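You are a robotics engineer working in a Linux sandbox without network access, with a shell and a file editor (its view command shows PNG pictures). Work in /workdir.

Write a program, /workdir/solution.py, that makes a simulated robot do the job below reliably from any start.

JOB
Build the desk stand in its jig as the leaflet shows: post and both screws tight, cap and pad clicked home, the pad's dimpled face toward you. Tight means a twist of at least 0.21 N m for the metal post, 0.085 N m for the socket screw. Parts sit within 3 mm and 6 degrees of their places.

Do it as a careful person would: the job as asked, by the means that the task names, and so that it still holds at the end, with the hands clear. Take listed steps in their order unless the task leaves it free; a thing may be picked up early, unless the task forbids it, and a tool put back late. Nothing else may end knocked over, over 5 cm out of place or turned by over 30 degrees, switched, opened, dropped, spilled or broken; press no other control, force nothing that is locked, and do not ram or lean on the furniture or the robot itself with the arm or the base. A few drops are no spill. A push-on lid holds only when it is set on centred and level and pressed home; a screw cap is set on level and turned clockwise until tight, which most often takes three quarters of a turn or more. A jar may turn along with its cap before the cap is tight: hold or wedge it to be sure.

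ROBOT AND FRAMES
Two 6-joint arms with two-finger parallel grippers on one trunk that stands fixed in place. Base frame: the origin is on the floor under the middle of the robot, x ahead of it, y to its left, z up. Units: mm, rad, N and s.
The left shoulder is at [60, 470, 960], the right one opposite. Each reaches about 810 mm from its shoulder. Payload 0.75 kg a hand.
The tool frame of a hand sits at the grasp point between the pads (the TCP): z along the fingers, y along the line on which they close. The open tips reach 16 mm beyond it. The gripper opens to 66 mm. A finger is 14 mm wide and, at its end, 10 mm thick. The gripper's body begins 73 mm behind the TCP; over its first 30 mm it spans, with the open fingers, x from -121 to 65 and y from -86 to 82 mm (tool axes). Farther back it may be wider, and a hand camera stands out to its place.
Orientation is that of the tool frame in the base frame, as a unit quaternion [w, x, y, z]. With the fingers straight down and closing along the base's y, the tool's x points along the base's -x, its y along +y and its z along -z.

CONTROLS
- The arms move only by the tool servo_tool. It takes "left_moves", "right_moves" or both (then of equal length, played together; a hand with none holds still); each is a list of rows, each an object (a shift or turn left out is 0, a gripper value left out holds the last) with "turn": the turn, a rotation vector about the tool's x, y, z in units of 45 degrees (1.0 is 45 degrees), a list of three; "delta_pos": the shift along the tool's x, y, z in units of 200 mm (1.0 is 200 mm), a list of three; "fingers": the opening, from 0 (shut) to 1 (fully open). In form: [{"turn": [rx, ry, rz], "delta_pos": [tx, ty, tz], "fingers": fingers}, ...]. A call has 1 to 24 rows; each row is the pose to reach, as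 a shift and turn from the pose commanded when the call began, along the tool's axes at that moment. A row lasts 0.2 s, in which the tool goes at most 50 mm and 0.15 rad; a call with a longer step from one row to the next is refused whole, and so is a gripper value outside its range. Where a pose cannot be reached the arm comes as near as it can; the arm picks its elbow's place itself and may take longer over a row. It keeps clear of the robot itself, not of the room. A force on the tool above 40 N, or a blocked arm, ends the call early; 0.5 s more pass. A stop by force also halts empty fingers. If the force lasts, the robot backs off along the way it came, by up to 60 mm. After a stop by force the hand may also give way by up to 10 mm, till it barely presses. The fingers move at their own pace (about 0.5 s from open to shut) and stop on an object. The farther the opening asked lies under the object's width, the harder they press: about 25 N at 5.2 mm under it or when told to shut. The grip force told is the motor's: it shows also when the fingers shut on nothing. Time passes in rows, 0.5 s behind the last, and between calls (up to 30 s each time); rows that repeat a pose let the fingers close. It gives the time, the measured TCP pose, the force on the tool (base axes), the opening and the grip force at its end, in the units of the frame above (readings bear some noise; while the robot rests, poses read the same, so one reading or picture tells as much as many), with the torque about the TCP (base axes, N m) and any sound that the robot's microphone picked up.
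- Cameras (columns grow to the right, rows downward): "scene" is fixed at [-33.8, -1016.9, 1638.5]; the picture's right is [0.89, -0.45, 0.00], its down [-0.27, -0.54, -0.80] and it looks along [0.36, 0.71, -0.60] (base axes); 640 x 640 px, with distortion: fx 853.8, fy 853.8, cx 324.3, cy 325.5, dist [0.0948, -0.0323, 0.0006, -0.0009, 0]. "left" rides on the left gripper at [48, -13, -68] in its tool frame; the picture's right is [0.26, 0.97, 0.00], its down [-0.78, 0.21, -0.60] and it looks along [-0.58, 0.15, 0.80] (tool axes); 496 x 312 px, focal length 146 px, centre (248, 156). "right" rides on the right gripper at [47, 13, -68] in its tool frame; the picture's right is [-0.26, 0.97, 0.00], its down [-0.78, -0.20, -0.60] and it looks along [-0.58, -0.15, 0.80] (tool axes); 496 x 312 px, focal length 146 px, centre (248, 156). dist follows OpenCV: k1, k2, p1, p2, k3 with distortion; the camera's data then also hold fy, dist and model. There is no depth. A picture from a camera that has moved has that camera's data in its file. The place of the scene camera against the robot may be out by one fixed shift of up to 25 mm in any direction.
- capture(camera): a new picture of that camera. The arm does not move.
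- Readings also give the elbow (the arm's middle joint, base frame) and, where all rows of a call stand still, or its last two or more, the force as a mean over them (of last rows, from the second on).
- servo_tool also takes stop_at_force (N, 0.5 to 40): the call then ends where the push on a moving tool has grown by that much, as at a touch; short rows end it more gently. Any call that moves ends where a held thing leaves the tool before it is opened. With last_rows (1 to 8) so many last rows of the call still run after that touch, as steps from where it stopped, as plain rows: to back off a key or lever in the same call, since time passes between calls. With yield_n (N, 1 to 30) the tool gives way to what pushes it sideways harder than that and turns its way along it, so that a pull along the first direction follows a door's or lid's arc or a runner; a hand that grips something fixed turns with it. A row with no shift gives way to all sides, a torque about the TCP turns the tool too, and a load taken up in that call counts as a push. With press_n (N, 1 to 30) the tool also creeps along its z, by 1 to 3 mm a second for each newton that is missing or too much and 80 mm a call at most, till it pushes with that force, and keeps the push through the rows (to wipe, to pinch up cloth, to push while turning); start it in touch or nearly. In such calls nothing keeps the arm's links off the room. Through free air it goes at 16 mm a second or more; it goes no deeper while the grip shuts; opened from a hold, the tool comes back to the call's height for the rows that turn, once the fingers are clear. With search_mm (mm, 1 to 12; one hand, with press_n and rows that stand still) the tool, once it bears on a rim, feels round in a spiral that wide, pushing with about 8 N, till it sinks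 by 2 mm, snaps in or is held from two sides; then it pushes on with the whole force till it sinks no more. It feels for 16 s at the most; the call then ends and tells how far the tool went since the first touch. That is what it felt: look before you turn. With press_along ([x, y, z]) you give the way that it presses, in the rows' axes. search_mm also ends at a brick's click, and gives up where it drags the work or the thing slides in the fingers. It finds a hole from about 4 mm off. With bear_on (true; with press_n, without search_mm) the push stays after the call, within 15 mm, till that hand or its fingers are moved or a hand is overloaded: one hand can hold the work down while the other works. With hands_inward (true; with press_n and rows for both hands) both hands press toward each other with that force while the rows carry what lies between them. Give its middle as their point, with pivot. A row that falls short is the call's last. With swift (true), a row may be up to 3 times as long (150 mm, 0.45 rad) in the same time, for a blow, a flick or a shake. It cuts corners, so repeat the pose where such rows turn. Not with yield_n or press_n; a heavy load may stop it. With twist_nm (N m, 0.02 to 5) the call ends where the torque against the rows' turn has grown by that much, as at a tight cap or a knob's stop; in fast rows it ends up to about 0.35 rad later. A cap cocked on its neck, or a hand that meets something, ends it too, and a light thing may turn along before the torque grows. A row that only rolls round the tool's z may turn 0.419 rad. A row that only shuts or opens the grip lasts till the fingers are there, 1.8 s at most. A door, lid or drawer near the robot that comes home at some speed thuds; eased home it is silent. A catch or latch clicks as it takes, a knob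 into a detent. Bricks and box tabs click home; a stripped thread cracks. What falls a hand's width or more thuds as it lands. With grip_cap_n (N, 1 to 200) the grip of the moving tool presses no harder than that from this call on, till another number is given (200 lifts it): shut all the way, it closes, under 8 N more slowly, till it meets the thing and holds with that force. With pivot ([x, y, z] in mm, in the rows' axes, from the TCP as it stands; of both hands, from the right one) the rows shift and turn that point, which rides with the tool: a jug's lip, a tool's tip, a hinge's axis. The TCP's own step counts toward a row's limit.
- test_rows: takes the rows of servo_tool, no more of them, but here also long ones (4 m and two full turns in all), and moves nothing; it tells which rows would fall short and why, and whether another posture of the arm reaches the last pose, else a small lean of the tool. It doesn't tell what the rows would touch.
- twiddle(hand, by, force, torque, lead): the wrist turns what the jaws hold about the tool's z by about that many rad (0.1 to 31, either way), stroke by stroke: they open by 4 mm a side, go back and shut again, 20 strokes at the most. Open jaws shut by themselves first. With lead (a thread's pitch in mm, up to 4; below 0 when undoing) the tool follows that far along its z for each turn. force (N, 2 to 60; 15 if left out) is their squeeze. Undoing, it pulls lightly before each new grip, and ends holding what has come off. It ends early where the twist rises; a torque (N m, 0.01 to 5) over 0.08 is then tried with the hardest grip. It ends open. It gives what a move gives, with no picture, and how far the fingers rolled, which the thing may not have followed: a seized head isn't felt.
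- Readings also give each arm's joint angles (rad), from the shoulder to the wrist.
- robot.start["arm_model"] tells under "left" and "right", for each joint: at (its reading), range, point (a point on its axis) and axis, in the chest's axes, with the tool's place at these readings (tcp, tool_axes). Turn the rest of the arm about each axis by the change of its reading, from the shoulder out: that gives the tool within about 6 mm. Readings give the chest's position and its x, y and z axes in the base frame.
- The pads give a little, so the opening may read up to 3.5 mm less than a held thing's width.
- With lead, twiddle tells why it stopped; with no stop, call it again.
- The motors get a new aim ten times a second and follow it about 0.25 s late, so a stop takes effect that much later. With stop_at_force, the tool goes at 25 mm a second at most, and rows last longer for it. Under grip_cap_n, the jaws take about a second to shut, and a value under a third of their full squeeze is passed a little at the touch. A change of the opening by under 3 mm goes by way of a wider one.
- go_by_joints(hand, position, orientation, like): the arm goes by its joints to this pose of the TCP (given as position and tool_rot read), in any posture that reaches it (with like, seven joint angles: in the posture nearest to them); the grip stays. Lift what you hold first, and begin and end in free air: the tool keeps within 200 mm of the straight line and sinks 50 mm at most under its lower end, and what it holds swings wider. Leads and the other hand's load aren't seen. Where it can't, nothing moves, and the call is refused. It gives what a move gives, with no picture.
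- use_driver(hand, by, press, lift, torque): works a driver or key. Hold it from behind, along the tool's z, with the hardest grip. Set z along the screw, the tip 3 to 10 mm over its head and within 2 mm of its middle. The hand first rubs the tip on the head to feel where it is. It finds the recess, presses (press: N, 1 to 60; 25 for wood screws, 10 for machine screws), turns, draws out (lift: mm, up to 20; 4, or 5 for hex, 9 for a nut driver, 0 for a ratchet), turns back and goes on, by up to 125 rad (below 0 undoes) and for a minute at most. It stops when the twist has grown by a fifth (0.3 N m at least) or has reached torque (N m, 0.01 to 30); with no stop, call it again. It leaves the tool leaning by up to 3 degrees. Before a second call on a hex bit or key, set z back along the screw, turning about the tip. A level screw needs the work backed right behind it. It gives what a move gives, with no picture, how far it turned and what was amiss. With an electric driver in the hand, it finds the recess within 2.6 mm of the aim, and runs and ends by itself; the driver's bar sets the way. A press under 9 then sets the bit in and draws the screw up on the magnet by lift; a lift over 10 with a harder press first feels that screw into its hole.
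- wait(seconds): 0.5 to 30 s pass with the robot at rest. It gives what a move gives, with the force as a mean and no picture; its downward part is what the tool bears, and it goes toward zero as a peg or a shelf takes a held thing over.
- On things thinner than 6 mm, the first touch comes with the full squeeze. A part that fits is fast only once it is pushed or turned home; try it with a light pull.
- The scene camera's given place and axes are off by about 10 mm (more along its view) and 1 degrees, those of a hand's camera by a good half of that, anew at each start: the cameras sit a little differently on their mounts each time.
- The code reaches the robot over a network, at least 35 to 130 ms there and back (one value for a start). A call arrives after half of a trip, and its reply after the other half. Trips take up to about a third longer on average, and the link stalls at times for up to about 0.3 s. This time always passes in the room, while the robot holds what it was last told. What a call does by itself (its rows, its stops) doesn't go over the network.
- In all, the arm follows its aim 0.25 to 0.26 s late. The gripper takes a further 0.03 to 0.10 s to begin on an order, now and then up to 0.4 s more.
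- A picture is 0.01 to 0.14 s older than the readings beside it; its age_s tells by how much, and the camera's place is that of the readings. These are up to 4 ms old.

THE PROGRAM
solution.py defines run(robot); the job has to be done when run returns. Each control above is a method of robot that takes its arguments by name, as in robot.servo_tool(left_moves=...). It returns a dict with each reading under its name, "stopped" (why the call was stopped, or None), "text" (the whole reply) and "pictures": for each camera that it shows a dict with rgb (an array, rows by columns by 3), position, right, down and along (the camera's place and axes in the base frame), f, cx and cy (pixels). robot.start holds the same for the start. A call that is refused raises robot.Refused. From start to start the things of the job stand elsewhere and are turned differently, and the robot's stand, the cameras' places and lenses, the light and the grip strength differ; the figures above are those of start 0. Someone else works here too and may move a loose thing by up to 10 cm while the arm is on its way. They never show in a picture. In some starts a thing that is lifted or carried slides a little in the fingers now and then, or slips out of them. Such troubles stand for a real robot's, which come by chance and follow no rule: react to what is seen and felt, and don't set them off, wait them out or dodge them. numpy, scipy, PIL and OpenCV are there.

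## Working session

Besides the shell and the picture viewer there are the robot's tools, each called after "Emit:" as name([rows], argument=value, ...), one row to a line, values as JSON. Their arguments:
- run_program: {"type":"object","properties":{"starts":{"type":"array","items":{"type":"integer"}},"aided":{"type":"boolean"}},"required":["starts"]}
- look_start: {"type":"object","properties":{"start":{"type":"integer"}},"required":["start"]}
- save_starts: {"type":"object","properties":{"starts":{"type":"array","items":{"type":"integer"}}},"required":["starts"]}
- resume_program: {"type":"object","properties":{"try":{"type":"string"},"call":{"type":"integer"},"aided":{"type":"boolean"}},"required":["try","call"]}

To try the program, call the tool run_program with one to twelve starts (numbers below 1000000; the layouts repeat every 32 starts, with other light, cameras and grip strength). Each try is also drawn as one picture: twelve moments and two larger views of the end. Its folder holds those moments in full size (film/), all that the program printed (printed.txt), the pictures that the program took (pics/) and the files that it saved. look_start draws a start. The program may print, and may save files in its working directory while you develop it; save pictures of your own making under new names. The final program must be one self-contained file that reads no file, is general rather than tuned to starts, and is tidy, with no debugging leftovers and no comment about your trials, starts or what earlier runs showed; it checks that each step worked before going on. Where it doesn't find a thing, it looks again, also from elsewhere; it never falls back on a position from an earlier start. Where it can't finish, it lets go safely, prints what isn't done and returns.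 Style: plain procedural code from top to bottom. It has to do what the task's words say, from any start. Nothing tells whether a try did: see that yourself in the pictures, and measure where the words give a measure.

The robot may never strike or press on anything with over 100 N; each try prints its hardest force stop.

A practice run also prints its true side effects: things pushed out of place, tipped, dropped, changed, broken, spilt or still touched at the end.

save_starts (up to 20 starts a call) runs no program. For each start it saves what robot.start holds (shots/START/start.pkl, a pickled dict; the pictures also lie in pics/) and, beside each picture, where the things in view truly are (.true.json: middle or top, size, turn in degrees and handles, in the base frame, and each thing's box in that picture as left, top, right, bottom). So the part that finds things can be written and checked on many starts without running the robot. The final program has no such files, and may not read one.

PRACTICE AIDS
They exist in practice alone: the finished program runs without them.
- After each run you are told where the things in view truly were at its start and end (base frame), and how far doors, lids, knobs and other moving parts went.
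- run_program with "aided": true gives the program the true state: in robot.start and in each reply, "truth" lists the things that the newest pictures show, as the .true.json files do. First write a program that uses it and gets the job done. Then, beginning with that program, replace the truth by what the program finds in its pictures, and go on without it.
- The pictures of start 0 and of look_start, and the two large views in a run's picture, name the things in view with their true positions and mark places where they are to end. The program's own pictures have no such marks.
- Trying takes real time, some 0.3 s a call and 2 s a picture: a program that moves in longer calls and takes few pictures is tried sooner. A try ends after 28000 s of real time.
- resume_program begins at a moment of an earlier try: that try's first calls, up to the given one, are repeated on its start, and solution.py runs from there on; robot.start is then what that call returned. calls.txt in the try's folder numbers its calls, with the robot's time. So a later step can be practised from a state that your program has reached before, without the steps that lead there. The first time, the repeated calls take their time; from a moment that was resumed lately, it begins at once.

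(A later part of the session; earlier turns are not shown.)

```bash
cd /workdir && sed -n 1,370p src/p6_handling.py
```

```text
# ---------------------------------------------------------------- choosing a grip

ALL_ROUND, LENGTHWISE, CROSSWISE = range(24), (0, 12), (6, 18)
# Where a part may be pinched: along it, the fingertips' height on it, its width there, the headings, the cost.
GRIPS = {
    'foot': [(0, 16, 15.6, ALL_ROUND, 0)],
    'weight': [(0, .3, 56, ALL_ROUND, 0)],
    'dome': [(0, 25, 39, ALL_ROUND, 0)],
    'post': [(0, 63, 32, ALL_ROUND, 0), (0, 91, 21.2, ALL_ROUND, 1)],
    'sleeve': [(0, 59, 40, ALL_ROUND, 0)],
    'collar': [(0, 3, 42, ALL_ROUND, 0), (50, 19, 10.2, ALL_ROUND, 30)],
    'cap': [(0, 2, 39.2, ALL_ROUND, 0)],
    'nylon': [(0, -6, 24, ALL_ROUND, 0), (0, -2.5, 24, ALL_ROUND, 1), (0, .3, 24, ALL_ROUND, 3)],
    'arm': [(35, 2, 17.5, LENGTHWISE, 0), (89, 19, 10.2, ALL_ROUND, 30)],
    'cup': [(0, .6, 22, ALL_ROUND, 0)],
    'screw': [(0, 12, 9.6, ALL_ROUND, 0)],
    'holder': [(34, 17, 17.5, LENGTHWISE, 0), (0, 2, 24, ALL_ROUND, 2), (34, 17, 24, CROSSWISE, 3), (34, 20, 26, ALL_ROUND, 30)],
    'pad': [(0, 90, 8, LENGTHWISE, 0), (0, 70, 8, LENGTHWISE, 1)],
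}
LYING_GRIPS = {'post': [(-3, 9, 32, LENGTHWISE, 0)], 'sleeve': [(0, 13, 40, LENGTHWISE, 0)],
               'screw': [(6, .8, 9.6, LENGTHWISE, 0), (.2, .8, 18.5, CROSSWISE, 6)]}
SQUEEZE = {'nylon': 6}
# A block that is pinched askew may turn in the fingers as far as its narrow side.
NARROWEST = {'holder': 17.5}
# Where each part ends: on what, where on it, how far above that its way is free, and where it begins to fit closely.
SEATS = {
    'foot': ('jig', at(z=8), 5, 5),
    'weight1': ('foot', at(z=4), 48, 31),
    'weight2': ('foot', at(z=10), 42, 25),
    'dome': ('foot', at(z=4), 48, 18.5),
    'post': ('foot', at(z=42), 10, 10),
    'sleeve': ('post', at(), 111, 81),
    'collar': ('post', at(z=81.7), 30, 30),
    'cap': ('post', at(z=102), 9, 9),
    'nylon1': ('collar', at(50, 0, 12), 19, 19),
    'arm': ('collar', at(50, 0, 14), 17, 17),
    'cup1': ('arm', at(z=13.3), 4.4, 4.4),
    'nylon2': ('arm', at(89, 0, 13.3), 19, 19),
    'screw1': ('cup1', at(z=.2), 6, 5.7),
    'holder': ('arm', at(89, 0, 15.3), 17, 17),
    'cup2': ('holder', at(z=13.3), 4.4, 4.4),
    'screw2': ('cup2', at(z=.2), 6, 5.7),
    'pad': ('holder', at(34, 0, 11.5), 20.5, 20.5),
}
HEADINGS = np.arange(0, 360, 15) * DEG
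TILTS = np.array([0, 6, 12, 18, 24, 30, 36, 42, 48, 55, 62, -12, -24, -36]) * DEG
RELAY_COST = 5
# How much wider than a part the fingers open: as a rule, and where room is short.
SPARES = (18, 8)


def seat_of(name):
    """Where a part is to end, turned as the jig is."""
    base, place = SEATS[name][:2]
    T, jig = pose_of(base) @ place, pose_of('jig')
    if name in FORKS:
        way = apply(jig, FORKS[name]) - T[:3, 3]
        return at(*T[:3, 3], np.arctan2(way[1], way[0]))
    return T @ at(yaw=yaw_of(jig) - yaw_of(T))


def lift_for(name):
    return 45 if name == 'pad' else 25


@functools.cache
def grips_of(kind, lying):
    """The tool's poses on a part, its widths and the costs, in rows that differ only by a turn about the part's axis."""
    grips, widths, costs = [], [], []
    for along, tips, width, headings, cost in (LYING_GRIPS if lying else GRIPS)[kind]:
        fingers = np.vstack([finger_points(FINGER_POINTS, side, width + 4) for side in (-1, 1)])
        for tilt, ahead in itertools.product(TILTS, HEADINGS[list(headings)] if lying else [0]):
            point = np.array([along, 0, tips + 6.8 * np.cos(tilt) + 4.3 * abs(np.sin(tilt))])
            grips.append([at(yaw=turn) @ invert(LYING[kind]) @ tool_pose(point, ahead, tilt) if lying else tool_pose(point, turn, tilt)
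                          for turn in HEADINGS])
            widths.append(width)
            costs.append([cost + (tilt / .5) ** 2 if (lying or k in headings) and clearance(SHAPES[kind], apply(grip, fingers)).min() > 0
                          else FREE for k, grip in enumerate(grips[-1])])
    return np.array(grips), widths, np.array(costs)


def grips_on(name):
    return grips_of(kind_of(name), kind_of(name) in LYING and is_lying(pose_of(name)))


def resting(name):
    """How a part lies: level, unless it is clearly askew."""
    pose = pose_of(name)
    return pose if lean_of(name, pose) > ASKEW and kind_of(name) not in SMALL and name not in state['built'] else levelled(name, pose)


def grip_room(name, hand, poses, gap, lift):
    return np.minimum(*(arm_room(hand, [raised(T, up) for T in poses], min(OPENING, gap), [name]) for up in (0, lift)))


def efforts(name, pose, lift=25, spares=SPARES):
    """For each hand and grip, what it costs to hold a part at a pose and to lift it from there; FREE where it can't."""
    grips, widths, own = grips_on(name)
    costs = np.full((len(HANDS), *own.shape), FREE)
    for h, hand in enumerate(HANDS):
        for row, poses in enumerate(pose @ grips):
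            able = [k for k, T in enumerate(poses)
                    if own[row, k] < FREE and abs(T[2, 1]) < .3 and joints_allow(hand, T) and joints_allow(hand, raised(T, lift))]
            for narrow, spare in enumerate(spares):
                room = grip_room(name, hand, poses[able], widths[row] + spare, lift) if able else []
                for k, free in zip(able, room):
                    q, far = joints_for(hand, poses[k]), max(0, stretch(hand, poses[k]) - 545)
                    if free > -5 * narrow:
                        costs[h, row, k] = ((q[5] / 2.2) ** 2 + (q[3] / .8) ** 2 + (far / 25) ** 2 + 8 * abs(poses[k, 2, 1])
                                            + (6 / (free + 1) if free > 0 else 6 - 8 * free) + 6 * narrow)
                able = [k for k, free in zip(able, room) if -10 < free <= 0]
    return costs


def best_way(name, taking, giving=0., precise=True):
    """The cheapest hand and grip for a carry. A round part may arrive at any turn; a precise carry wants a view from above."""
    grips, widths, own = grips_on(name)
    giving = giving + np.zeros_like(taking)
    if precise:
        eyes = (grips @ MOUNT['right'])[..., :3, 3]
        giving += own + (np.arctan2(np.hypot(eyes[..., 0], eyes[..., 1]), eyes[..., 2]) / .7) ** 2
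    taking = taking + (0 if precise else np.minimum(own, 2 + own / 8))
    total = taking + (giving.min(2, keepdims=True) if kind_of(name) in ROUND else giving)
    h, row, k = np.unravel_index(total.argmin(), total.shape)
    turn = HEADINGS[giving[h, row].argmin()] - HEADINGS[k] if kind_of(name) in ROUND else 0
    return {'cost': total[h, row, k], 'hand': HANDS[h], 'grip': grips[row, k], 'width': widths[row], 'turn': turn, 'spot': None}


def cheapest(name, ways):
    way = min(ways, key=lambda way: way['cost'])
    if way['cost'] >= FREE / 2:
        raise RuntimeError('no grip reaches the ' + name)
    return way


def free_spots(name):
    """Places on the mat, clear of everything, that lie well for one hand or for both."""
    kind = kind_of(name)
    points = np.array([(x, y, TABLE + 9) for x in range(260, 540, 15) for y in range(-450, 400, 15)], float)
    radius = 22 + np.hypot(*(apply(resting(name), OUTLINE[kind]) - middle_of(name, resting(name)))[:, :2].T).max()
    cells = ((points[:, :2] - BENCH[::2]) / CELL).astype(int)
    mat = cv2.blur(state['mat'], (int(radius),) * 2)[tuple(cells.T)]
    points = points[(mat > .8) & (room_round(points, [name]) > radius - 7) & (room_round(points - 8 * UP, [name]) > 8)]
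    far = np.array([np.maximum(np.hypot(*(points - SHOULDER[hand])[:, :2].T), 400) for hand in HANDS])
    spots = []
    for order_of_merit in (far[0], far[1], far.max(0), far.max(0), far.max(0)):
        apart = [p for p in points[np.argsort(order_of_merit)] if all(np.linalg.norm(p - other) > 70 for other in spots)]
        spots += apart[:1]
    return [at(x, y, TABLE) for x, y, _ in spots]


def relay(name, taking, spot, onward):
    """The way to a spot on the mat, with the cost of going on from there."""
    there = efforts(name, spot, lift_for(name))
    way = best_way(name, taking, there, False)
    return dict(way, spot=spot, cost=way['cost'] / 2 + RELAY_COST + onward(there))


def plan_raising(name):
    """The way to stand a fallen part up, or else to lay it so that this can be done."""
    taking, spots = efforts(name, resting(name)), free_spots(name)
    standing = [efforts(name, spot) for spot in spots]
    ways = [dict(best_way(name, taking, there, False), spot=spot) for spot, there in zip(spots, standing)]
    if all(way['cost'] > 3 * RELAY_COST for way in ways):
        ways += [relay(name, taking, spot @ at(yaw=yaw) @ LYING[kind_of(name)],
                       lambda there: best_way(name, there, np.min(standing, axis=0), False)['cost'])
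                 for spot in spots[:3] for yaw in HEADINGS[::2]]
    return cheapest(name, ways or [{'cost': FREE}])


def plan_carry(name, direct=False, aside=False):
    """The way to take a part to its seat, or else to a spot from which that goes better."""
    kind = kind_of(name)
    if kind in LYING and is_lying(pose_of(name)):
        return plan_raising(name)
    taking, lowest = efforts(name, resting(name), lift_for(name)), SEATS[name][3] - 8 if kind == 'nylon' else 2
    giving = 0 if aside else efforts(name, raised(seat_of(name), lowest), SEATS[name][2] + 10 - lowest, [7])
    ways = [best_way(name, taking, FREE if aside else giving)]
    if ways[0]['cost'] > (FREE / 2 if direct else RELAY_COST + (9 if kind == 'nylon' else 5)) and name != 'pad':
        ways += [relay(name, taking, spot @ at(yaw=yaw) @ at(*-BALL[kind][0][:2]), lambda there: best_way(name, there, giving)['cost'])
                 for spot in free_spots(name) for yaw in ([0] if kind in ROUND else HEADINGS[::3])]
    return cheapest(name, ways)


# ---------------------------------------------------------------- handling

HOVER, DRAG = 3., 40.
LIGHT, FIRM = 2.8, 3.6
# Where a part is tried on its seat, round by round: strides along the line of sight, where the doubt is greatest, and across it.
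PECKS = (((0, 0), (0, 0), (1, 0), (-1, 0)),
         ((0, 0), (.5, .8), (-.5, -.8), (-.5, .8), (.5, -.8)),
         ((0, 0), (2, 0), (-2, 0), (1.5, .8), (-1.5, -.8), (1.5, -.8), (-1.5, .8), (0, 1.6), (0, -1.6)))
STRIDES = {'screw': 1, 'pad': 1.7}
CREEP, SLIDE = np.array([.5, .1, .5, .5 * DEG, 3 * DEG, .5 * DEG]), np.array([2.5, .1, 2.5, 1.5 * DEG, 7 * DEG, 4 * DEG])


def grip_pose(name, way, height=0.):
    return within_reach(way['hand'], raised(resting(name) @ way['grip'], height))


def approach(name, way):
    """Brings the open hand over a part. Gives whether the part is there."""
    hand, loose, was = way['hand'], things[name]['on'] is None, pose_of(name)
    clear = top_of(name, was) - apply(grip_pose(name, way), PINCH)[2] + 7
    spare = max(np.linspace(*SPARES, 5), key=lambda spare: min(
        spare / 2, np.round(grip_room(name, hand, [grip_pose(name, way)], way['width'] + spare, 25)[0])))
    park(OTHER[hand])
    travel(hand, grip_pose(name, way, clear + 30), gap=min(OPENING, way['width'] + spare))
    for side, turn in ((2.5, 2), (6, 10)):
        if loose:
            loosen_on_ground(name, side, turn)
        before = middle_of(name, pose_of(name))
        support = look(hand, name)
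        if support > SURE or not loose:
            break
    if side > 5 and np.linalg.norm(middle_of(name, pose_of(name)) - before) > 8:
        return False
    if support > .15:
        move(hand, grip_pose(name, way, clear + 6), pace=20)
        support = look(hand, name)
    return support > (SURE if loose else .25)


def grasp(name, way):
    """Takes the fingers down round a part and shuts them."""
    hand, slack = way['hand'], .65 if kind_of(name) in SMALL else 1.1
    height = pose_of(hand)[2, 3] - grip_pose(name, way)[2, 3]
    move(hand, grip_pose(name, way, height - 4), grip_pose(name, way, 3), pace=12)
    look(hand, name)
    settle(hand, grip_pose(name, way), PINCH, 1.2 * slack, slack, 5)
    for _ in range(3):
        set_gap(hand, 0, SQUEEZE.get(kind_of(name), 200))
        if gap_of(hand) < way['width'] + .5:
            break
    if not NARROWEST.get(name, way['width']) - 5 < gap_of(hand) < way['width'] + 4:
        open_and_rise(hand, way['width'])
        if name not in state['built']:
            lose(name, False)
        raise RuntimeError('the fingers missed the ' + name)


def pick(name, way):
    """Grasps a part and lifts it. The fingers centre it between them and set it upright in that direction."""
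    hand, grip = way['hand'], way['grip']
    grasp(name, way)
    state['origin'] = dict(way, turn=0, spot=resting(name))
    hand_over(name, hand)
    things[name]['width'] = NARROWEST.get(name, way['width'])
    pinch = at(*apply(grip, PINCH), np.arctan2(-grip[0, 1], grip[1, 1]))
    loosen(name, np.array([.7, 2, .4, 2 * DEG, 1.5 * DEG, 2 * DEG]), pinch)
    pin(name, pinch, hand, invert(grip) @ pinch, np.array([FREE, .2, FREE, .7 * DEG, FREE, FREE]))
    loosen(name, spread(0, 0, 7 * (kind_of(name) == 'nylon'), 14 * (name in NARROWEST) * abs(np.sin(2 * yaw_of(pinch)))), pinch)
    move(hand, within_reach(hand, raised(pose_of(hand), lift_for(name))), pace=10)
    look_at_load(hand)


def look_at_load(hand, jolt=1.):
    """Looks how the held part lies in the fingers. It creeps a little with each jolt, and with a full one it may have slid.

    Gives whether it shows about as well as at first.
    """
    name, view = held_by(hand), snapshot(hand)
    pinch = invert(things[name]['pose']) @ frame(p=PINCH)
    loosen(name, jolt * CREEP, pinch)
    loosen(name, spread(0, 0, 0, jolt * {'foot': 4, 'collar': 2}.get(name, 0)), frame(p=pinch[:3, 3]))
    if jolt == 1:
        cov, unmoved = state['cov'].copy(), support_of(view, name, FREE)
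        loosen(name, SLIDE, pinch)
        if support_of(view, name, FREE) < unmoved + .05:
            state['cov'] = cov
    support = track_all(view, name)
    return support > max(.25, .6 * things[name].setdefault('support', support))


def watch_load(hand, jolt=1.):
    if not look_at_load(hand, jolt) and held_by(hand) in ('collar', *FORKS):
        raise RuntimeError('the ' + held_by(hand) + ' has swung round in the fingers')


def bear_down(hand, push, way, held_up=0.):
    """Sinks by a way at most, until the hand is held up by a push. Gives the mm of command by which it is held up."""
    floor = apply(pose_of(hand), PINCH)[2] - way
    while held_up < push / STIFFNESS and way > 0:
        step = min(way + 1.5, 2 + push / STIFFNESS - held_up, 6)
        held_up += step - sink(hand, step)
        way = apply(pose_of(hand), PINCH)[2] - floor
    return held_up


def open_and_rise(hand, width):
    set_gap(hand, min(OPENING, width + 14))
    move(hand, within_reach(hand, raised(pose_of(hand), 35)), pace=12)


def set_down(name, way, detour=0):
    """Puts the held part on its spot. The pad has to find the slots of its rack."""
    hand, spot, clear = way['hand'], way['spot'], lift_for(name) - 22

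    def over(height):
        return within_reach(hand, raised(spot, height) @ at(yaw=way['turn']) @ invert(things[name]['pose']))

    travel(hand, over(lift_for(name) + detour))
    look_at_load(hand)
    for aside in (0, 1.5, -1.5, 3, -3) if name == 'pad' else (0,):
        move(hand, over(clear + 5), pace=10)
        settle(hand, over(clear) @ at(y=aside), PINCH, 1 if name == 'pad' else 3, 1.5, 3)
        bear_down(hand, LIGHT, 12)
        if pose_of(name)[2, 3] < spot[2, 3] + clear - 7:
            glide(hand, over(1) @ at(y=aside))
            break
    flat = levelled(name, pose_of(name))
    put_loose(name, raised(flat, spot[2, 3] - flat[2, 3]))
    open_and_rise(hand, way['width'])
    look(hand, name)


def make_room(name):
    """Draws the rack a little nearer by its pad, if a part stands hemmed in behind it."""
    rack = pose_of('rack')
    x, y, _ = apply(invert(rack), pose_of(name)[:3, 3])
    plate = apply(rack @ at(y=-DRAG), outline_of(SHAPES['rack'][:1]))
    if (not state['dragged'] and abs(x) < 150 and y > 25 and room_round(plate, ['rack', 'pad']).min() > 2
            and efforts(name, resting(name)).min() > 7):
        way = cheapest('pad', [best_way('pad', efforts('pad', resting('pad')))])
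        hand, state['dragged'] = way['hand'], True
        approach('pad', way)
        grasp('pad', way)
        start, pull = pose_of(hand), at(*-DRAG * rack[:3, 1])
        move(hand, raised(start, 4), raised(pull @ start, 4), raised(pull @ start, 1), pace=5)
        things['rack']['pose'] = at(*(pose_of(hand) - start)[:2, 3]) @ things['rack']['pose']
        loosen_on_ground('rack', 3, 3)
        loosen('pad', spread(1.5, .3, 1, 1))
        open_and_rise(hand, way['width'])
        look(hand, 'pad')


def over_seat(name, height):
    """The tool's pose that has the held part at a height over its seat; a round part keeps the turn that it has."""
    return seat_of(name) @ at(z=height, yaw=state['turn']) @ invert(things[name]['pose'])


def above_seat(name):
    seat = seat_of(name)
    return rot_z(yaw_of(seat)) @ apply(invert(seat), pose_of(name)[:3, 3])


def bring(name, way):
    hand, (_, _, free, close) = way['hand'], SEATS[name]
    state.update(turn=way['turn'], play=0)
    travel(hand, within_reach(hand, over_seat(name, free + 25)))
    if name != 'pad':
        may_have_shifted()
    watch_load(hand)
    move(hand, over_seat(name, free + 9), pace=10)
    watch_load(hand, .3)
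    if free > close + 10:
        move(hand, over_seat(name, free + 4), over_seat(name, close + 7), pace=8)
        watch_load(hand, .3)


def may_have_shifted():
    """The stand has play in its nest, the collar turns on the post, and the arm and the holder swing in their forks."""
    for name, deviations in (('foot', spread(.3, 0, .05, .3)), ('collar', spread(.1, .1, .4, 1.2))):
        if name in state['built']:
            loosen(name, deviations)
    for name in FORKS:
        if name in state['built']:
            base, place = SEATS[name][:2]
            loosen(name, spread(.3, .15, .3, .8), invert(things[name]['pose']) @ at(*FORKS[name]))
            pin(name, at(z=7), base, place @ at(z=7, yaw=yaw_of(invert(pose_of(base)) @ pose_of(name))), spread(.6, FREE, FREE, FREE))
```

```bash
cd /workdir && sed -n 371,710p src/p6_handling.py; cat src/p7_job.py
```

```text
def line_up(name, hand, shift):
    """Holds the part just over its seat, where the shoulder alone will swing it in."""
    spot, (_, _, free, close) = things[name]['pose'][:3, 3], SEATS[name]
    height = HOVER + (free - close if free < close + 10 else 0)

    def goal():
        down = joint_effects(hand, apply(pose_of(hand), spot))[:3, 1]
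        hover = np.clip(above_seat(name)[2] - close, height - 1, height + 1)
        return at(*(hover * down / down[2] + shift)) @ over_seat(name, close)

    slack = .7 if kind_of(name) in STURDY else .55
    for tries in (2, 3, 3, 3):
        settle(hand, goal(), spot, .8 * slack, 1.2, tries, state['play'])
        watch_load(hand, .1)
        state['play'] = state['errors'][hand][6:12].copy()
        if is_at(hand, goal(), spot, slack, 1.3):
            break


def wiggle(hand, sway, roll):
    """Sways the wrist round in loops and rolls it to and fro while the hand bears down. Gives how far it sank."""
    tip = apply(pose_of(hand), PINCH)
    aim = at_ease(hand) * (1 - LEAN) + joints_for(hand, state['command'][hand]) * LEAN
    bend = np.linalg.pinv(joint_effects(hand, tip)[:2, 3:5], .2)
    steer(hand, [aim + np.clip(min(k, 19 - k) / 4, 0, 1) * np.r_[0, 0, 0, sway * bend @ [np.cos(k), np.sin(k)], roll * np.sin(.65 * k)]
                 for k in range(21)])
    return tip[2] - apply(pose_of(hand), PINCH)[2]


def work_down(name, hand, floor, enough, firm):
    """Bears the part down toward a floor over its seat. Where it catches, a firm hand wiggles it. Gives whether it got low enough."""
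    held_up = 0
    for share in (0, .6, 1) if firm else (0,):
        if share:
            held_up -= wiggle(hand, 7 * share, 3.5 * DEG * share * (kind_of(name) not in ROUND))
        held_up = bear_down(hand, FIRM if firm or name in SCREWS else LIGHT, above_seat(name)[2] - floor, held_up)
        if above_seat(name)[2] < enough:
            break
    if above_seat(name)[2] > enough - .7:
        if firm or name in SCREWS:
            may_have_shifted()
        look_at_load(hand, .3 if name in SCREWS else 1)
    return above_seat(name)[2] < enough


def enter(name, hand, pecks):
    """Pecks round the seat until the part goes in. A screw first touches the top of its washer, to learn its own height."""
    base, _, _, close = SEATS[name]
    inside = 1.5 if name == 'foot' else close - 3
    sight = seat_of(name)[:3, 3] - locate_camera(hand)[0][:3, 3]
    axes = rot_z(np.arctan2(sight[1], sight[0]))[:, :2]
    if name in SCREWS:
        line_up(name, hand, axes @ (0, 5))
        bear_down(hand, FIRM, 12)
        pin(name, np.eye(4), base, at(z=SHAPES['cup'][0][4]), spread(FREE, .2, FREE, FREE))
    for shift in pecks:
        line_up(name, hand, STRIDES.get(kind_of(name), 1.3) * axes @ shift)
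        if work_down(name, hand, inside - .8, inside, kind_of(name) in STURDY):
            return True
        if name != 'foot':
            inside = max(inside, min(above_seat(name)[2], close + .5) - 2.6)
    return False


def rest_height(name):
    """How far over its seat a part comes to lie: a tower bears it up where the collar droops."""
    return max(0, apply(pose_of('jig'), FORKS[name])[2] - seat_of(name)[2, 3]) if name in FORKS else 0


def lower(name, hand):
    """Takes the entered part down to its seat. Where it lands beside its fork, it is lifted and set down again."""
    rest = rest_height(name)
    while above_seat(name)[2] > rest + 13:
        before = above_seat(name)[2]
        glide(hand, over_seat(name, max(before - 14, rest + 9)))
        if before - above_seat(name)[2] < 1.5:
            break
    for nudge in (0, .8, -.8, 0) if name in FORKS else ():
        if work_down(name, hand, rest - 3, rest + 2, True):
            return True
        jig = pose_of('jig')
        fork = apply(invert(seat_of(name)) @ jig, FORKS[name])[0]
        aside = apply(invert(jig) @ pose_of(name), np.array([fork, 0, 0]))[1]
        glide(hand, at(*jig[:3, 1] * (nudge - .5 * aside)) @ over_seat(name, rest + 10))
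    return work_down(name, hand, rest - 3, rest + 2 + (name == 'dome'), True) or name not in ('post', *FORKS) and above_seat(name)[2] < 8


def feed(hand):
    """Works an entered screw down onto its thread."""
    held_up = bear_down(hand, FIRM, 8)
    bear_down(hand, FIRM, 4, held_up - wiggle(hand, 3.5, 0))


def clicks_due(*names):
    """How many of the parts that click, among the built and the named, have not been heard to hold."""
    return len(set(CLICKED) & {*state['built'], *names}) - state['sounds'].count('snap') + state['sounds'].count('pop')


def press_home(name, hand):
    """Presses harder and harder until the part clicks. Gives whether it did, or is down all the same."""
    held_up, snaps = 0, state['sounds'].count('snap')
    if above_seat(name)[2] > 9:
        glide(hand, over_seat(name, 6))
    while clicks_due(name) > 0 and state['sounds'].count('snap') == snaps and held_up < 26 / STIFFNESS:
        held_up += 3.5 - sink(hand, 3.5)
    if held_up > 20:
        sink(hand, 12 - held_up)
    return state['sounds'].count('snap') > snaps or clicks_due(name) <= 0 or above_seat(name)[2] < 3


def insert(name, way):
    """Takes the held part onto its seat. A washer is only started on its pin, since it would flip if it were pushed."""
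    hand = way['hand']
    for pecks in PECKS * 2 if name == 'pad' else PECKS[:2] if name in FORKS else PECKS:
        bring(name, way)
        if kind_of(name) in ('nylon', 'cup'):
            line_up(name, hand, 0)
            return bear_down(hand, LIGHT, above_seat(name)[2] - SEATS[name][3] + (2.3 if kind_of(name) == 'nylon' else 4.5))
        if enter(name, hand, pecks):
            if name in SCREWS:
                return feed(hand)
            if (press_home if name in CLICKED else lower)(name, hand):
                return
    raise RuntimeError('the ' + name + ' did not go home')


def shows_seated(name, view, last, least):
    """Whether a view shows a part, left at a pose, on its seat."""
    seat, kind = seat_of(name), kind_of(name)
    base = 'jig' if name in FORKS else SEATS[name][0]
    pose = invert(pose_of(base)) @ seat @ at(z=rest_height(name), yaw=yaw_of(invert(seat) @ last))
    put(name, base, pose, spread(1.8, .6, 3, 0) if kind == 'cup' else spread(.6, 1.2, 1.5, 0 if kind in ROUND else 4 if name == 'foot' else 2))
    may_have_shifted()
    support, lie = track_all(view, name), to_twist(invert(seat_of(name)) @ pose_of(name))
    if name in CLICKED and clicks_due(name) <= 0:
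        return True
    if name == 'foot' and (np.hypot(*lie[3:5]) > 2.2 * DEG or abs(lie[5]) > 4 * DEG) or not has_its_tone(view, name):
        return False
    return support > least and np.hypot(*lie[:2]) < (5 if kind == 'cup' else 2.5)


def is_seated(name, hand, last, least=.3):
    """Looks whether a part that has left the hand lies on its seat, if need be from elsewhere too."""
    return shows_seated(name, snapshot(hand), last, least) or any(
        shows_seated(name, view, last, least + .05) for view in peek(np.r_[seat_of(name)[:2, 3], top_of(name, seat_of(name))], .6))


def tamp(name, way):
    """Rubs with the fingertips, astride the pin, on a washer that may hang on top of it, so that it drops."""
    hand, tips = way['hand'], PINCH + [0, 0, 6.5]
    top = seat_of(name) @ at(z=SEATS[name][3], yaw=way['turn']) @ frame(way['grip'][:3, :3]) @ frame(p=-tips)
    move(hand, raised(top, 13), pace=10, gap=16)
    down = joint_effects(hand, apply(pose_of(hand), tips))[:3, 1]
    settle(hand, at(*7 * down / down[2]) @ top, tips, .8, 1.2, 3)
    held_up = bear_down(hand, LIGHT, 12)
    for sway in (4, 7):
        if miss_of(hand, top, tips)[2] < 4:
            held_up -= wiggle(hand, sway, 0)
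            held_up = bear_down(hand, LIGHT, 5 - miss_of(hand, top, tips)[2], held_up)
    open_and_rise(hand, way['width'])


def let_go(name, way):
    """Opens the hand and looks at the part. Gives whether it lies on its seat."""
    hand, last = way['hand'], pose_of(name)
    hand_over(name, None)
    open_and_rise(hand, way['width'])
    if kind_of(name) == 'nylon' and not shows_seated(name, snapshot(hand), last, .3):
        tamp(name, way)
    return is_seated(name, hand, last)


def centre(name, point, slack):
    """Shifts a part that has a point beside its place, by shutting the fingers round that place."""
    for _ in range(3):
        off = (apply(resting(name), point) - apply(seat_of(name), point)) * [1, 1, 0]
        size = np.linalg.norm(off)
        if size < slack:
            break
        grips, widths, _ = grips_on(name)
        closing = (resting(name) @ grips)[..., :3, 1]
        unfit = 12 * (1 - (closing @ off / size) ** 2) + FREE * (np.array(widths) > 30)[:, None]
        way = cheapest(name, [best_way(name, efforts(name, resting(name)) + unfit)])
        approach(name, way)
        shift = at(*-off * min(1, 5 / size))
        grasp(name, dict(way, grip=invert(resting(name)) @ shift @ resting(name) @ way['grip']))
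        open_and_rise(way['hand'], way['width'])
        is_seated(name, way['hand'], resting(name) @ at(yaw=min(1, 5 / size) * wrap(yaw_of(seat_of(name)) - yaw_of(pose_of(name)))))


def bed(name, base, place):
    """Tells the filter that a part lies flat on its base."""
    pin(name, np.eye(4), base, place @ at(yaw=yaw_of(invert(pose_of(base)) @ pose_of(name))), spread(FREE, .35, .5, FREE))


def secure():
    """Presses the cap or the pad again where one was heard to pop off."""
    for name in CLICKED * 2:
        if name in state['built'] and clicks_due() > 0:
            way = cheapest(name, [best_way(name, efforts(name, resting(name)))])
            may_have_shifted()
            approach(name, way)
            grasp(name, way)
            press_home(name, way['hand'])
            open_and_rise(way['hand'], way['width'])


# ---------------------------------------------------------------- tightening

PITCH, ROLL_END = 1.25, 2.35
AXLE = np.array([0, 0, 16.5])
# What a threaded part bears on and how far over that it ends, how high the fingertips may hold it, its width there,
# how far it surely turns freely, the torque beyond friction that shows it tight, and how many grips must find that.
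THREADS = {'post': ('foot', 37, (100, 80, 68), 32, 22, .26, 1),
           'screw1': ('cup1', -6.6, (7.2,), 9.6, 37, .06, 4),
           'screw2': ('cup2', -6.6, (7.2,), 9.6, 37, .06, 4)}


def twist_on(hand):
    return -pose_of(hand)[:3, 2] @ state['reply'][hand + '_moment']


def roll_of(hand):
    return SIDE[hand] * state['joints'][hand][5]


def roll_to(hand, aim, roll, pace):
    start = SIDE[hand] * aim[5]
    angles = np.linspace(start, roll, 2 + int(abs(roll - start) / pace))
    steer(hand, [aim + (SIDE[hand] * angle - aim[5]) * ROLL for angle in angles])


def wind_up(hand, torque, faceted):
    """Turns on in small steps. Gives whether the wrist came to bear the torque: steadily, or at the corners of a faceted head.

    Fingers that slip round such a head work it toward their edge, so the turn also ends where the hand is drawn aside.
    """
    step, least, most = (8 * DEG, 8, 17) if faceted else (4.5 * DEG, 4, 7)
    aim, start, borne = at_ease(hand), pose_of(hand), [0] * 3
    for count in range(1, most + 1):
        steer(hand, [aim + SIDE[hand] * count * step * ROLL])
        borne.append(twist_on(hand))
        enough = np.mean(sorted(borne)[-2:] if faceted else borne[-4:]) >= torque
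        if enough and count >= least or faceted and np.linalg.norm(miss_of(hand, start, AXLE)) > 3:
            break
    relax(hand)
    return enough


def turning_pose(name, hand, height):
    """The tool over a threaded part, its roll wound back, tilted only as far as its reach asks.

    The fingers close across the jig and so centre the part; the collar, which turns along a little, is set back by as much.
    """
    jig, part = pose_of('jig'), pose_of(name)
    point = apply(part, (pose_of(THREADS[name][0])[2, 3] + height - part[2, 3]) * UP)
    point -= jig[:3, 1] * np.clip(apply(invert(jig), point)[1] - (name == 'screw1'), -2.2, 2.2)
    out = point - SHOULDER[hand]
    heading = np.arctan2(out[1], out[0])
    grip = at(yaw=(heading - yaw_of(jig) + 2.8) % np.pi - 2.8) @ frame(p=-AXLE) @ at(-things[name]['ahead'])
    poses = [frame(rot_z(heading) @ rot_y(-tilt) @ DOWN, point) @ grip for tilt in np.arange(0, 20, .5) * DEG]
    return next((T for T in poses if stretch(hand, T) < REACH - 3), within_reach(hand, poses[-1]))


def stroke(name, hand):
    """Turns the gripped part on: freely while it surely runs free, then bit by bit. Gives whether it bore the torque."""
    free_turn, torque = THREADS[name][4:6]
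    part, start = things[name], roll_of(hand)
    turned, idle = part['turned'], part['idle']
    if name in SCREWS and turned > free_turn - .3:
        return wind_up(hand, np.median(idle) + torque, True)
    while roll_of(hand) < ROLL_END - .1:
        bearing = at_ease(hand) + (friction(state['joints'][hand])[1] + .1 * DEG * (turned < 5)) * LEAN
        aim = min(max(start + free_turn - turned, roll_of(hand) + (.3 if name in SCREWS else .8)), ROLL_END)
        part['turned'] = turned + aim - start
        roll_to(hand, bearing, aim, .15 if turned < 2 else .3)
        if part['turned'] < free_turn - 1:
            idle.append(twist_on(hand))
        if name in SCREWS:
            return False
        if twist_on(hand) > np.median(idle) + .6 * torque:
            break
    felt = roll_of(hand) < ROLL_END - .1 or twist_on(hand) > np.median(idle) + .6 * torque or turned > free_turn
    return felt and wind_up(hand, np.median(idle) + torque, False)


def tighten(name):
    """Turns a part in, stroke by stroke. A hand that a stroke draws aside had it off its axis, and aims better next time."""
    base, end, heights, width, free_turn, _, proofs = THREADS[name]
    part = things[name] = {'turned': 0, 'tight': 0, 'ahead': 1.5, 'idle': [.03] * 3, **things[name]}
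    hand = min(HANDS, key=lambda hand: np.linalg.norm(pose_of(name)[:3, 3] - SHOULDER[hand]) - 15 * SIDE[hand] * (name in SCREWS))
    height = next((height for height in heights if stretch(hand, turning_pose(name, hand, height)) < 578), heights[-1])
    top = top_of(name, pose_of(name)) - pose_of(base)[2, 3]

    def to_go():
        return max(pose_of(name)[2, 3] - pose_of(base)[2, 3] - end, 0)

    def hold():
        return turning_pose(name, hand, height + .5 * to_go())

    park(OTHER[hand])
    travel(hand, turning_pose(name, hand, top + 25), gap=width + 14)
    look(hand, name)
    move(hand, turning_pose(name, hand, top + 6), pace=10)
    look(hand, name)
    move(hand, *[turning_pose(name, hand, level) for level in np.linspace(top + 3, height + 3, 4)], pace=10, gap=width + 10)
    for count in range(30):
        if gap_of(hand) < width + 8:
            set_gap(hand, width + 10)
        if count % 3 == 0 or part['turned'] > free_turn - 7 or not is_at(hand, hold(), AXLE, 1.2, 2):
            if part['turned'] < free_turn + 3:
                may_have_shifted()
            look(hand, name)
        settle(hand, hold(), AXLE, .8, .9, 4)
        set_gap(hand, 0)
        if not -3.5 < gap_of(hand) - width < 2:
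            raise RuntimeError('the fingers missed the ' + name)
        start, turned, gripped = roll_of(hand), part['turned'], pose_of(hand)
        part['tight'] += stroke(name, hand)
        roll = roll_of(hand) - start
        off_axis = (apply(invert(gripped) @ pose_of(hand), AXLE)[:2] @ [1, 1j] * (1 - np.exp(-1j * roll))).real / 4
        part.update(turned=turned + roll, ahead=np.clip(part['ahead'] - .7 * off_axis, -.5, 3.5),
                    pose=raised(part['pose'], -min(.92 * roll * PITCH / (2 * np.pi), to_go())))
        loosen(name, spread(.1, .3, .3, 0) * (turned < free_turn))
        set_gap(hand, width + (6.5 if name == 'screw2' else 10))
        roll_to(hand, at_ease(hand), start, .4)
        if part['tight'] >= proofs:
            break
    move(hand, *[turning_pose(name, hand, level) for level in np.linspace(height + 8, top + 25, 4)], pace=12)
    if part['tight'] < proofs:
        raise RuntimeError('the ' + name + ' did not come tight')
    for built, on, place in [('collar', 'post', SEATS['collar'][1])] * (name == 'screw1') + [(name, base, at(z=end))]:
        loosen(built, spread(0, 1, 2, 0))
        bed(built, on, place)
    look(hand, name)
# ---------------------------------------------------------------- the job

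def is_over_seat(name, pose):
    return SEATS[name][0] in ('jig', *state['built']) and np.hypot(*(pose - seat_of(name))[:2, 3]) < 12


def is_where_left(name):
    """Looks for a lost part where it last was: hung on its pin, level or cocked, or else where it stood or was taken up."""
    last, dropped = state['lost'][name], state['dropped'] == name
    state['dropped'] = None
    if is_over_seat(name, last):
        seat, close = seat_of(name), SEATS[name][3]
        level = [raised(seat, height) for height in np.arange(close, 0, -6)]
        cocked = [raised(seat, close - 4) @ at(yaw=yaw) @ frame(rot_y(33 * DEG)) for yaw in ANY_WAY[::3]]
        return seen_close(name, level + cocked * (kind_of(name) == 'weight'), 3.5)
    if dropped and np.hypot(*(last - state['origin']['spot'])[:2, 3]) > 30:
        return False
    return seen_close(name, lies_like(name, state['origin']['spot'] if dropped else last))


def find_again(name):
    """Looks for a part where it was, then round there, then over the whole bench."""
    if name in state['lost'] and is_where_left(name):
        return
    x, y, _ = middle = middle_of(name, state['lost'].get(name, at(450, -80, TABLE)))
    hand = min(HANDS, key=lambda hand: np.linalg.norm(middle - SHOULDER[hand]))
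    out = np.arctan2(y - SHOULDER[hand][1], x - SHOULDER[hand][0])
    ring = [(x - 90 * np.cos(a), y - 90 * np.sin(a), a / DEG, 10) for a in out + np.array([-90, -45, 0, 45, 90]) * DEG]
    near = (max(x - 140, BENCH[0]), x + 140, y - 140, y + 140)
    whole = [(hand, [(x + 25, y - 30, heading + 25, tilt) for x, y, heading, tilt in STATIONS[hand]]) for hand in HANDS]
    views = []
    for box, rounds, heights in ((near, [(hand, ring)], (895, 935, 975, 1015)), (BENCH, whole, (935, 975, 1015))):
        for hand, stations in rounds:
            views += tour(hand, stations, heights)
        poses = likely_poses(name, views, plan_views(views, box, 1.8), box, True) if views else []
        take_reply(state['reply'])
        if any(seen_close(name, lies_like(name, pose)) for _, pose in poses[:3 if box is near else 8]):
            return
    raise RuntimeError('the ' + name + ' is not to be seen')


def take(name, aside=False):
    """Gets a part into a hand that can fit it, by way of a free spot where that is needed, or only sets it aside."""
    for attempt in range(7):
        if name in SCREWS and name in things:
            lose(name, False)
        if name not in things:
            find_again(name)
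        make_room(name)
        way = plan_carry(name, attempt > 2, aside)
        if not approach(name, way):
            lose(name, False)
            continue
        pick(name, way)
        if way['spot'] is not None:
            set_down(name, way)
        if way['spot'] is None or aside:
            return way
    raise RuntimeError('the ' + name + ' could not be taken')


def slid_home(name):
    """Looks whether a part that left the fingers over its seat has found the way down by itself."""
    if name in things or name not in state['lost'] or not is_over_seat(name, state['lost'][name]):
        return False
    if not is_seated(name, state['origin']['hand'], state['lost'][name], .42):
        del things[name]
    return name in things


def fit(name):
    if name not in state['built'] and not slid_home(name):
        if name == 'arm':
            centre('collar', SEATS['arm'][1][:3, 3], 2.5)
        way = take(name)
        insert(name, way)
        if not let_go(name, way):
            lose(name, True)
            raise RuntimeError('the ' + name + ' is not on its seat')
    state['built'] += [name] * (name not in state['built'])
    state['dropped'] = None
    if kind_of(name) == 'cup':
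        centre(name, np.zeros(3), 1)
        bed(name, *SEATS[name][:2])
    if name in THREADS:
        tighten(name)


def back_off():
    """Puts a held part back where it was, and lifts the hands clear."""
    for hand in HANDS:
        if held_by(hand):
            set_down(held_by(hand), state['origin'], 80)
        elif arm_room(hand, [pose_of(hand)], gap_of(hand))[0] < 15:
            open_and_rise(hand, gap_of(hand) - 8)


def persist(step, *arguments):
    """Does a step, and starts it anew after a trouble."""
    for attempt in range(6):
        try:
            if attempt:
                back_off()
            return step(*arguments)
        except (RuntimeError, state['robot'].Refused) as trouble:
            print('Trouble:', trouble)
    raise RuntimeError('gave up')


def clear_jig():
    """Sets aside the screws that stand where the foot or the arm is to go."""
    for name in SCREWS:
        x, y, _ = apply(invert(pose_of('jig')), (pose_of(name) if name in things else state['lost'].get(name, at()))[:3, 3])
        if np.hypot(x, y) < 68 or (0 < x < 125 and abs(y) < 45):
            take(name, aside=True)


def build(names):
    for name in names:
        persist(fit, name)
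        persist(secure)
        state['done'].append(name)


def withdraw():
    back_off()
    for hand in HANDS:
        park(hand)


def run(robot):
    begin(robot)
    for hand in HANDS:
        seat_camera(view_from(hand, robot.start['pictures'][hand]))
    try:
        persist(survey)
        persist(clear_jig)
        build(SEATS)
        if clicks_due() > 0:
            print('Not done: the cap or the pad has not clicked')
    except RuntimeError:
        print('Not done:', ', '.join(name for name in SEATS if name not in state['done']))
    try:
        persist(withdraw)
    except RuntimeError:
        print('Not done: the hands are not back at the sides')
```

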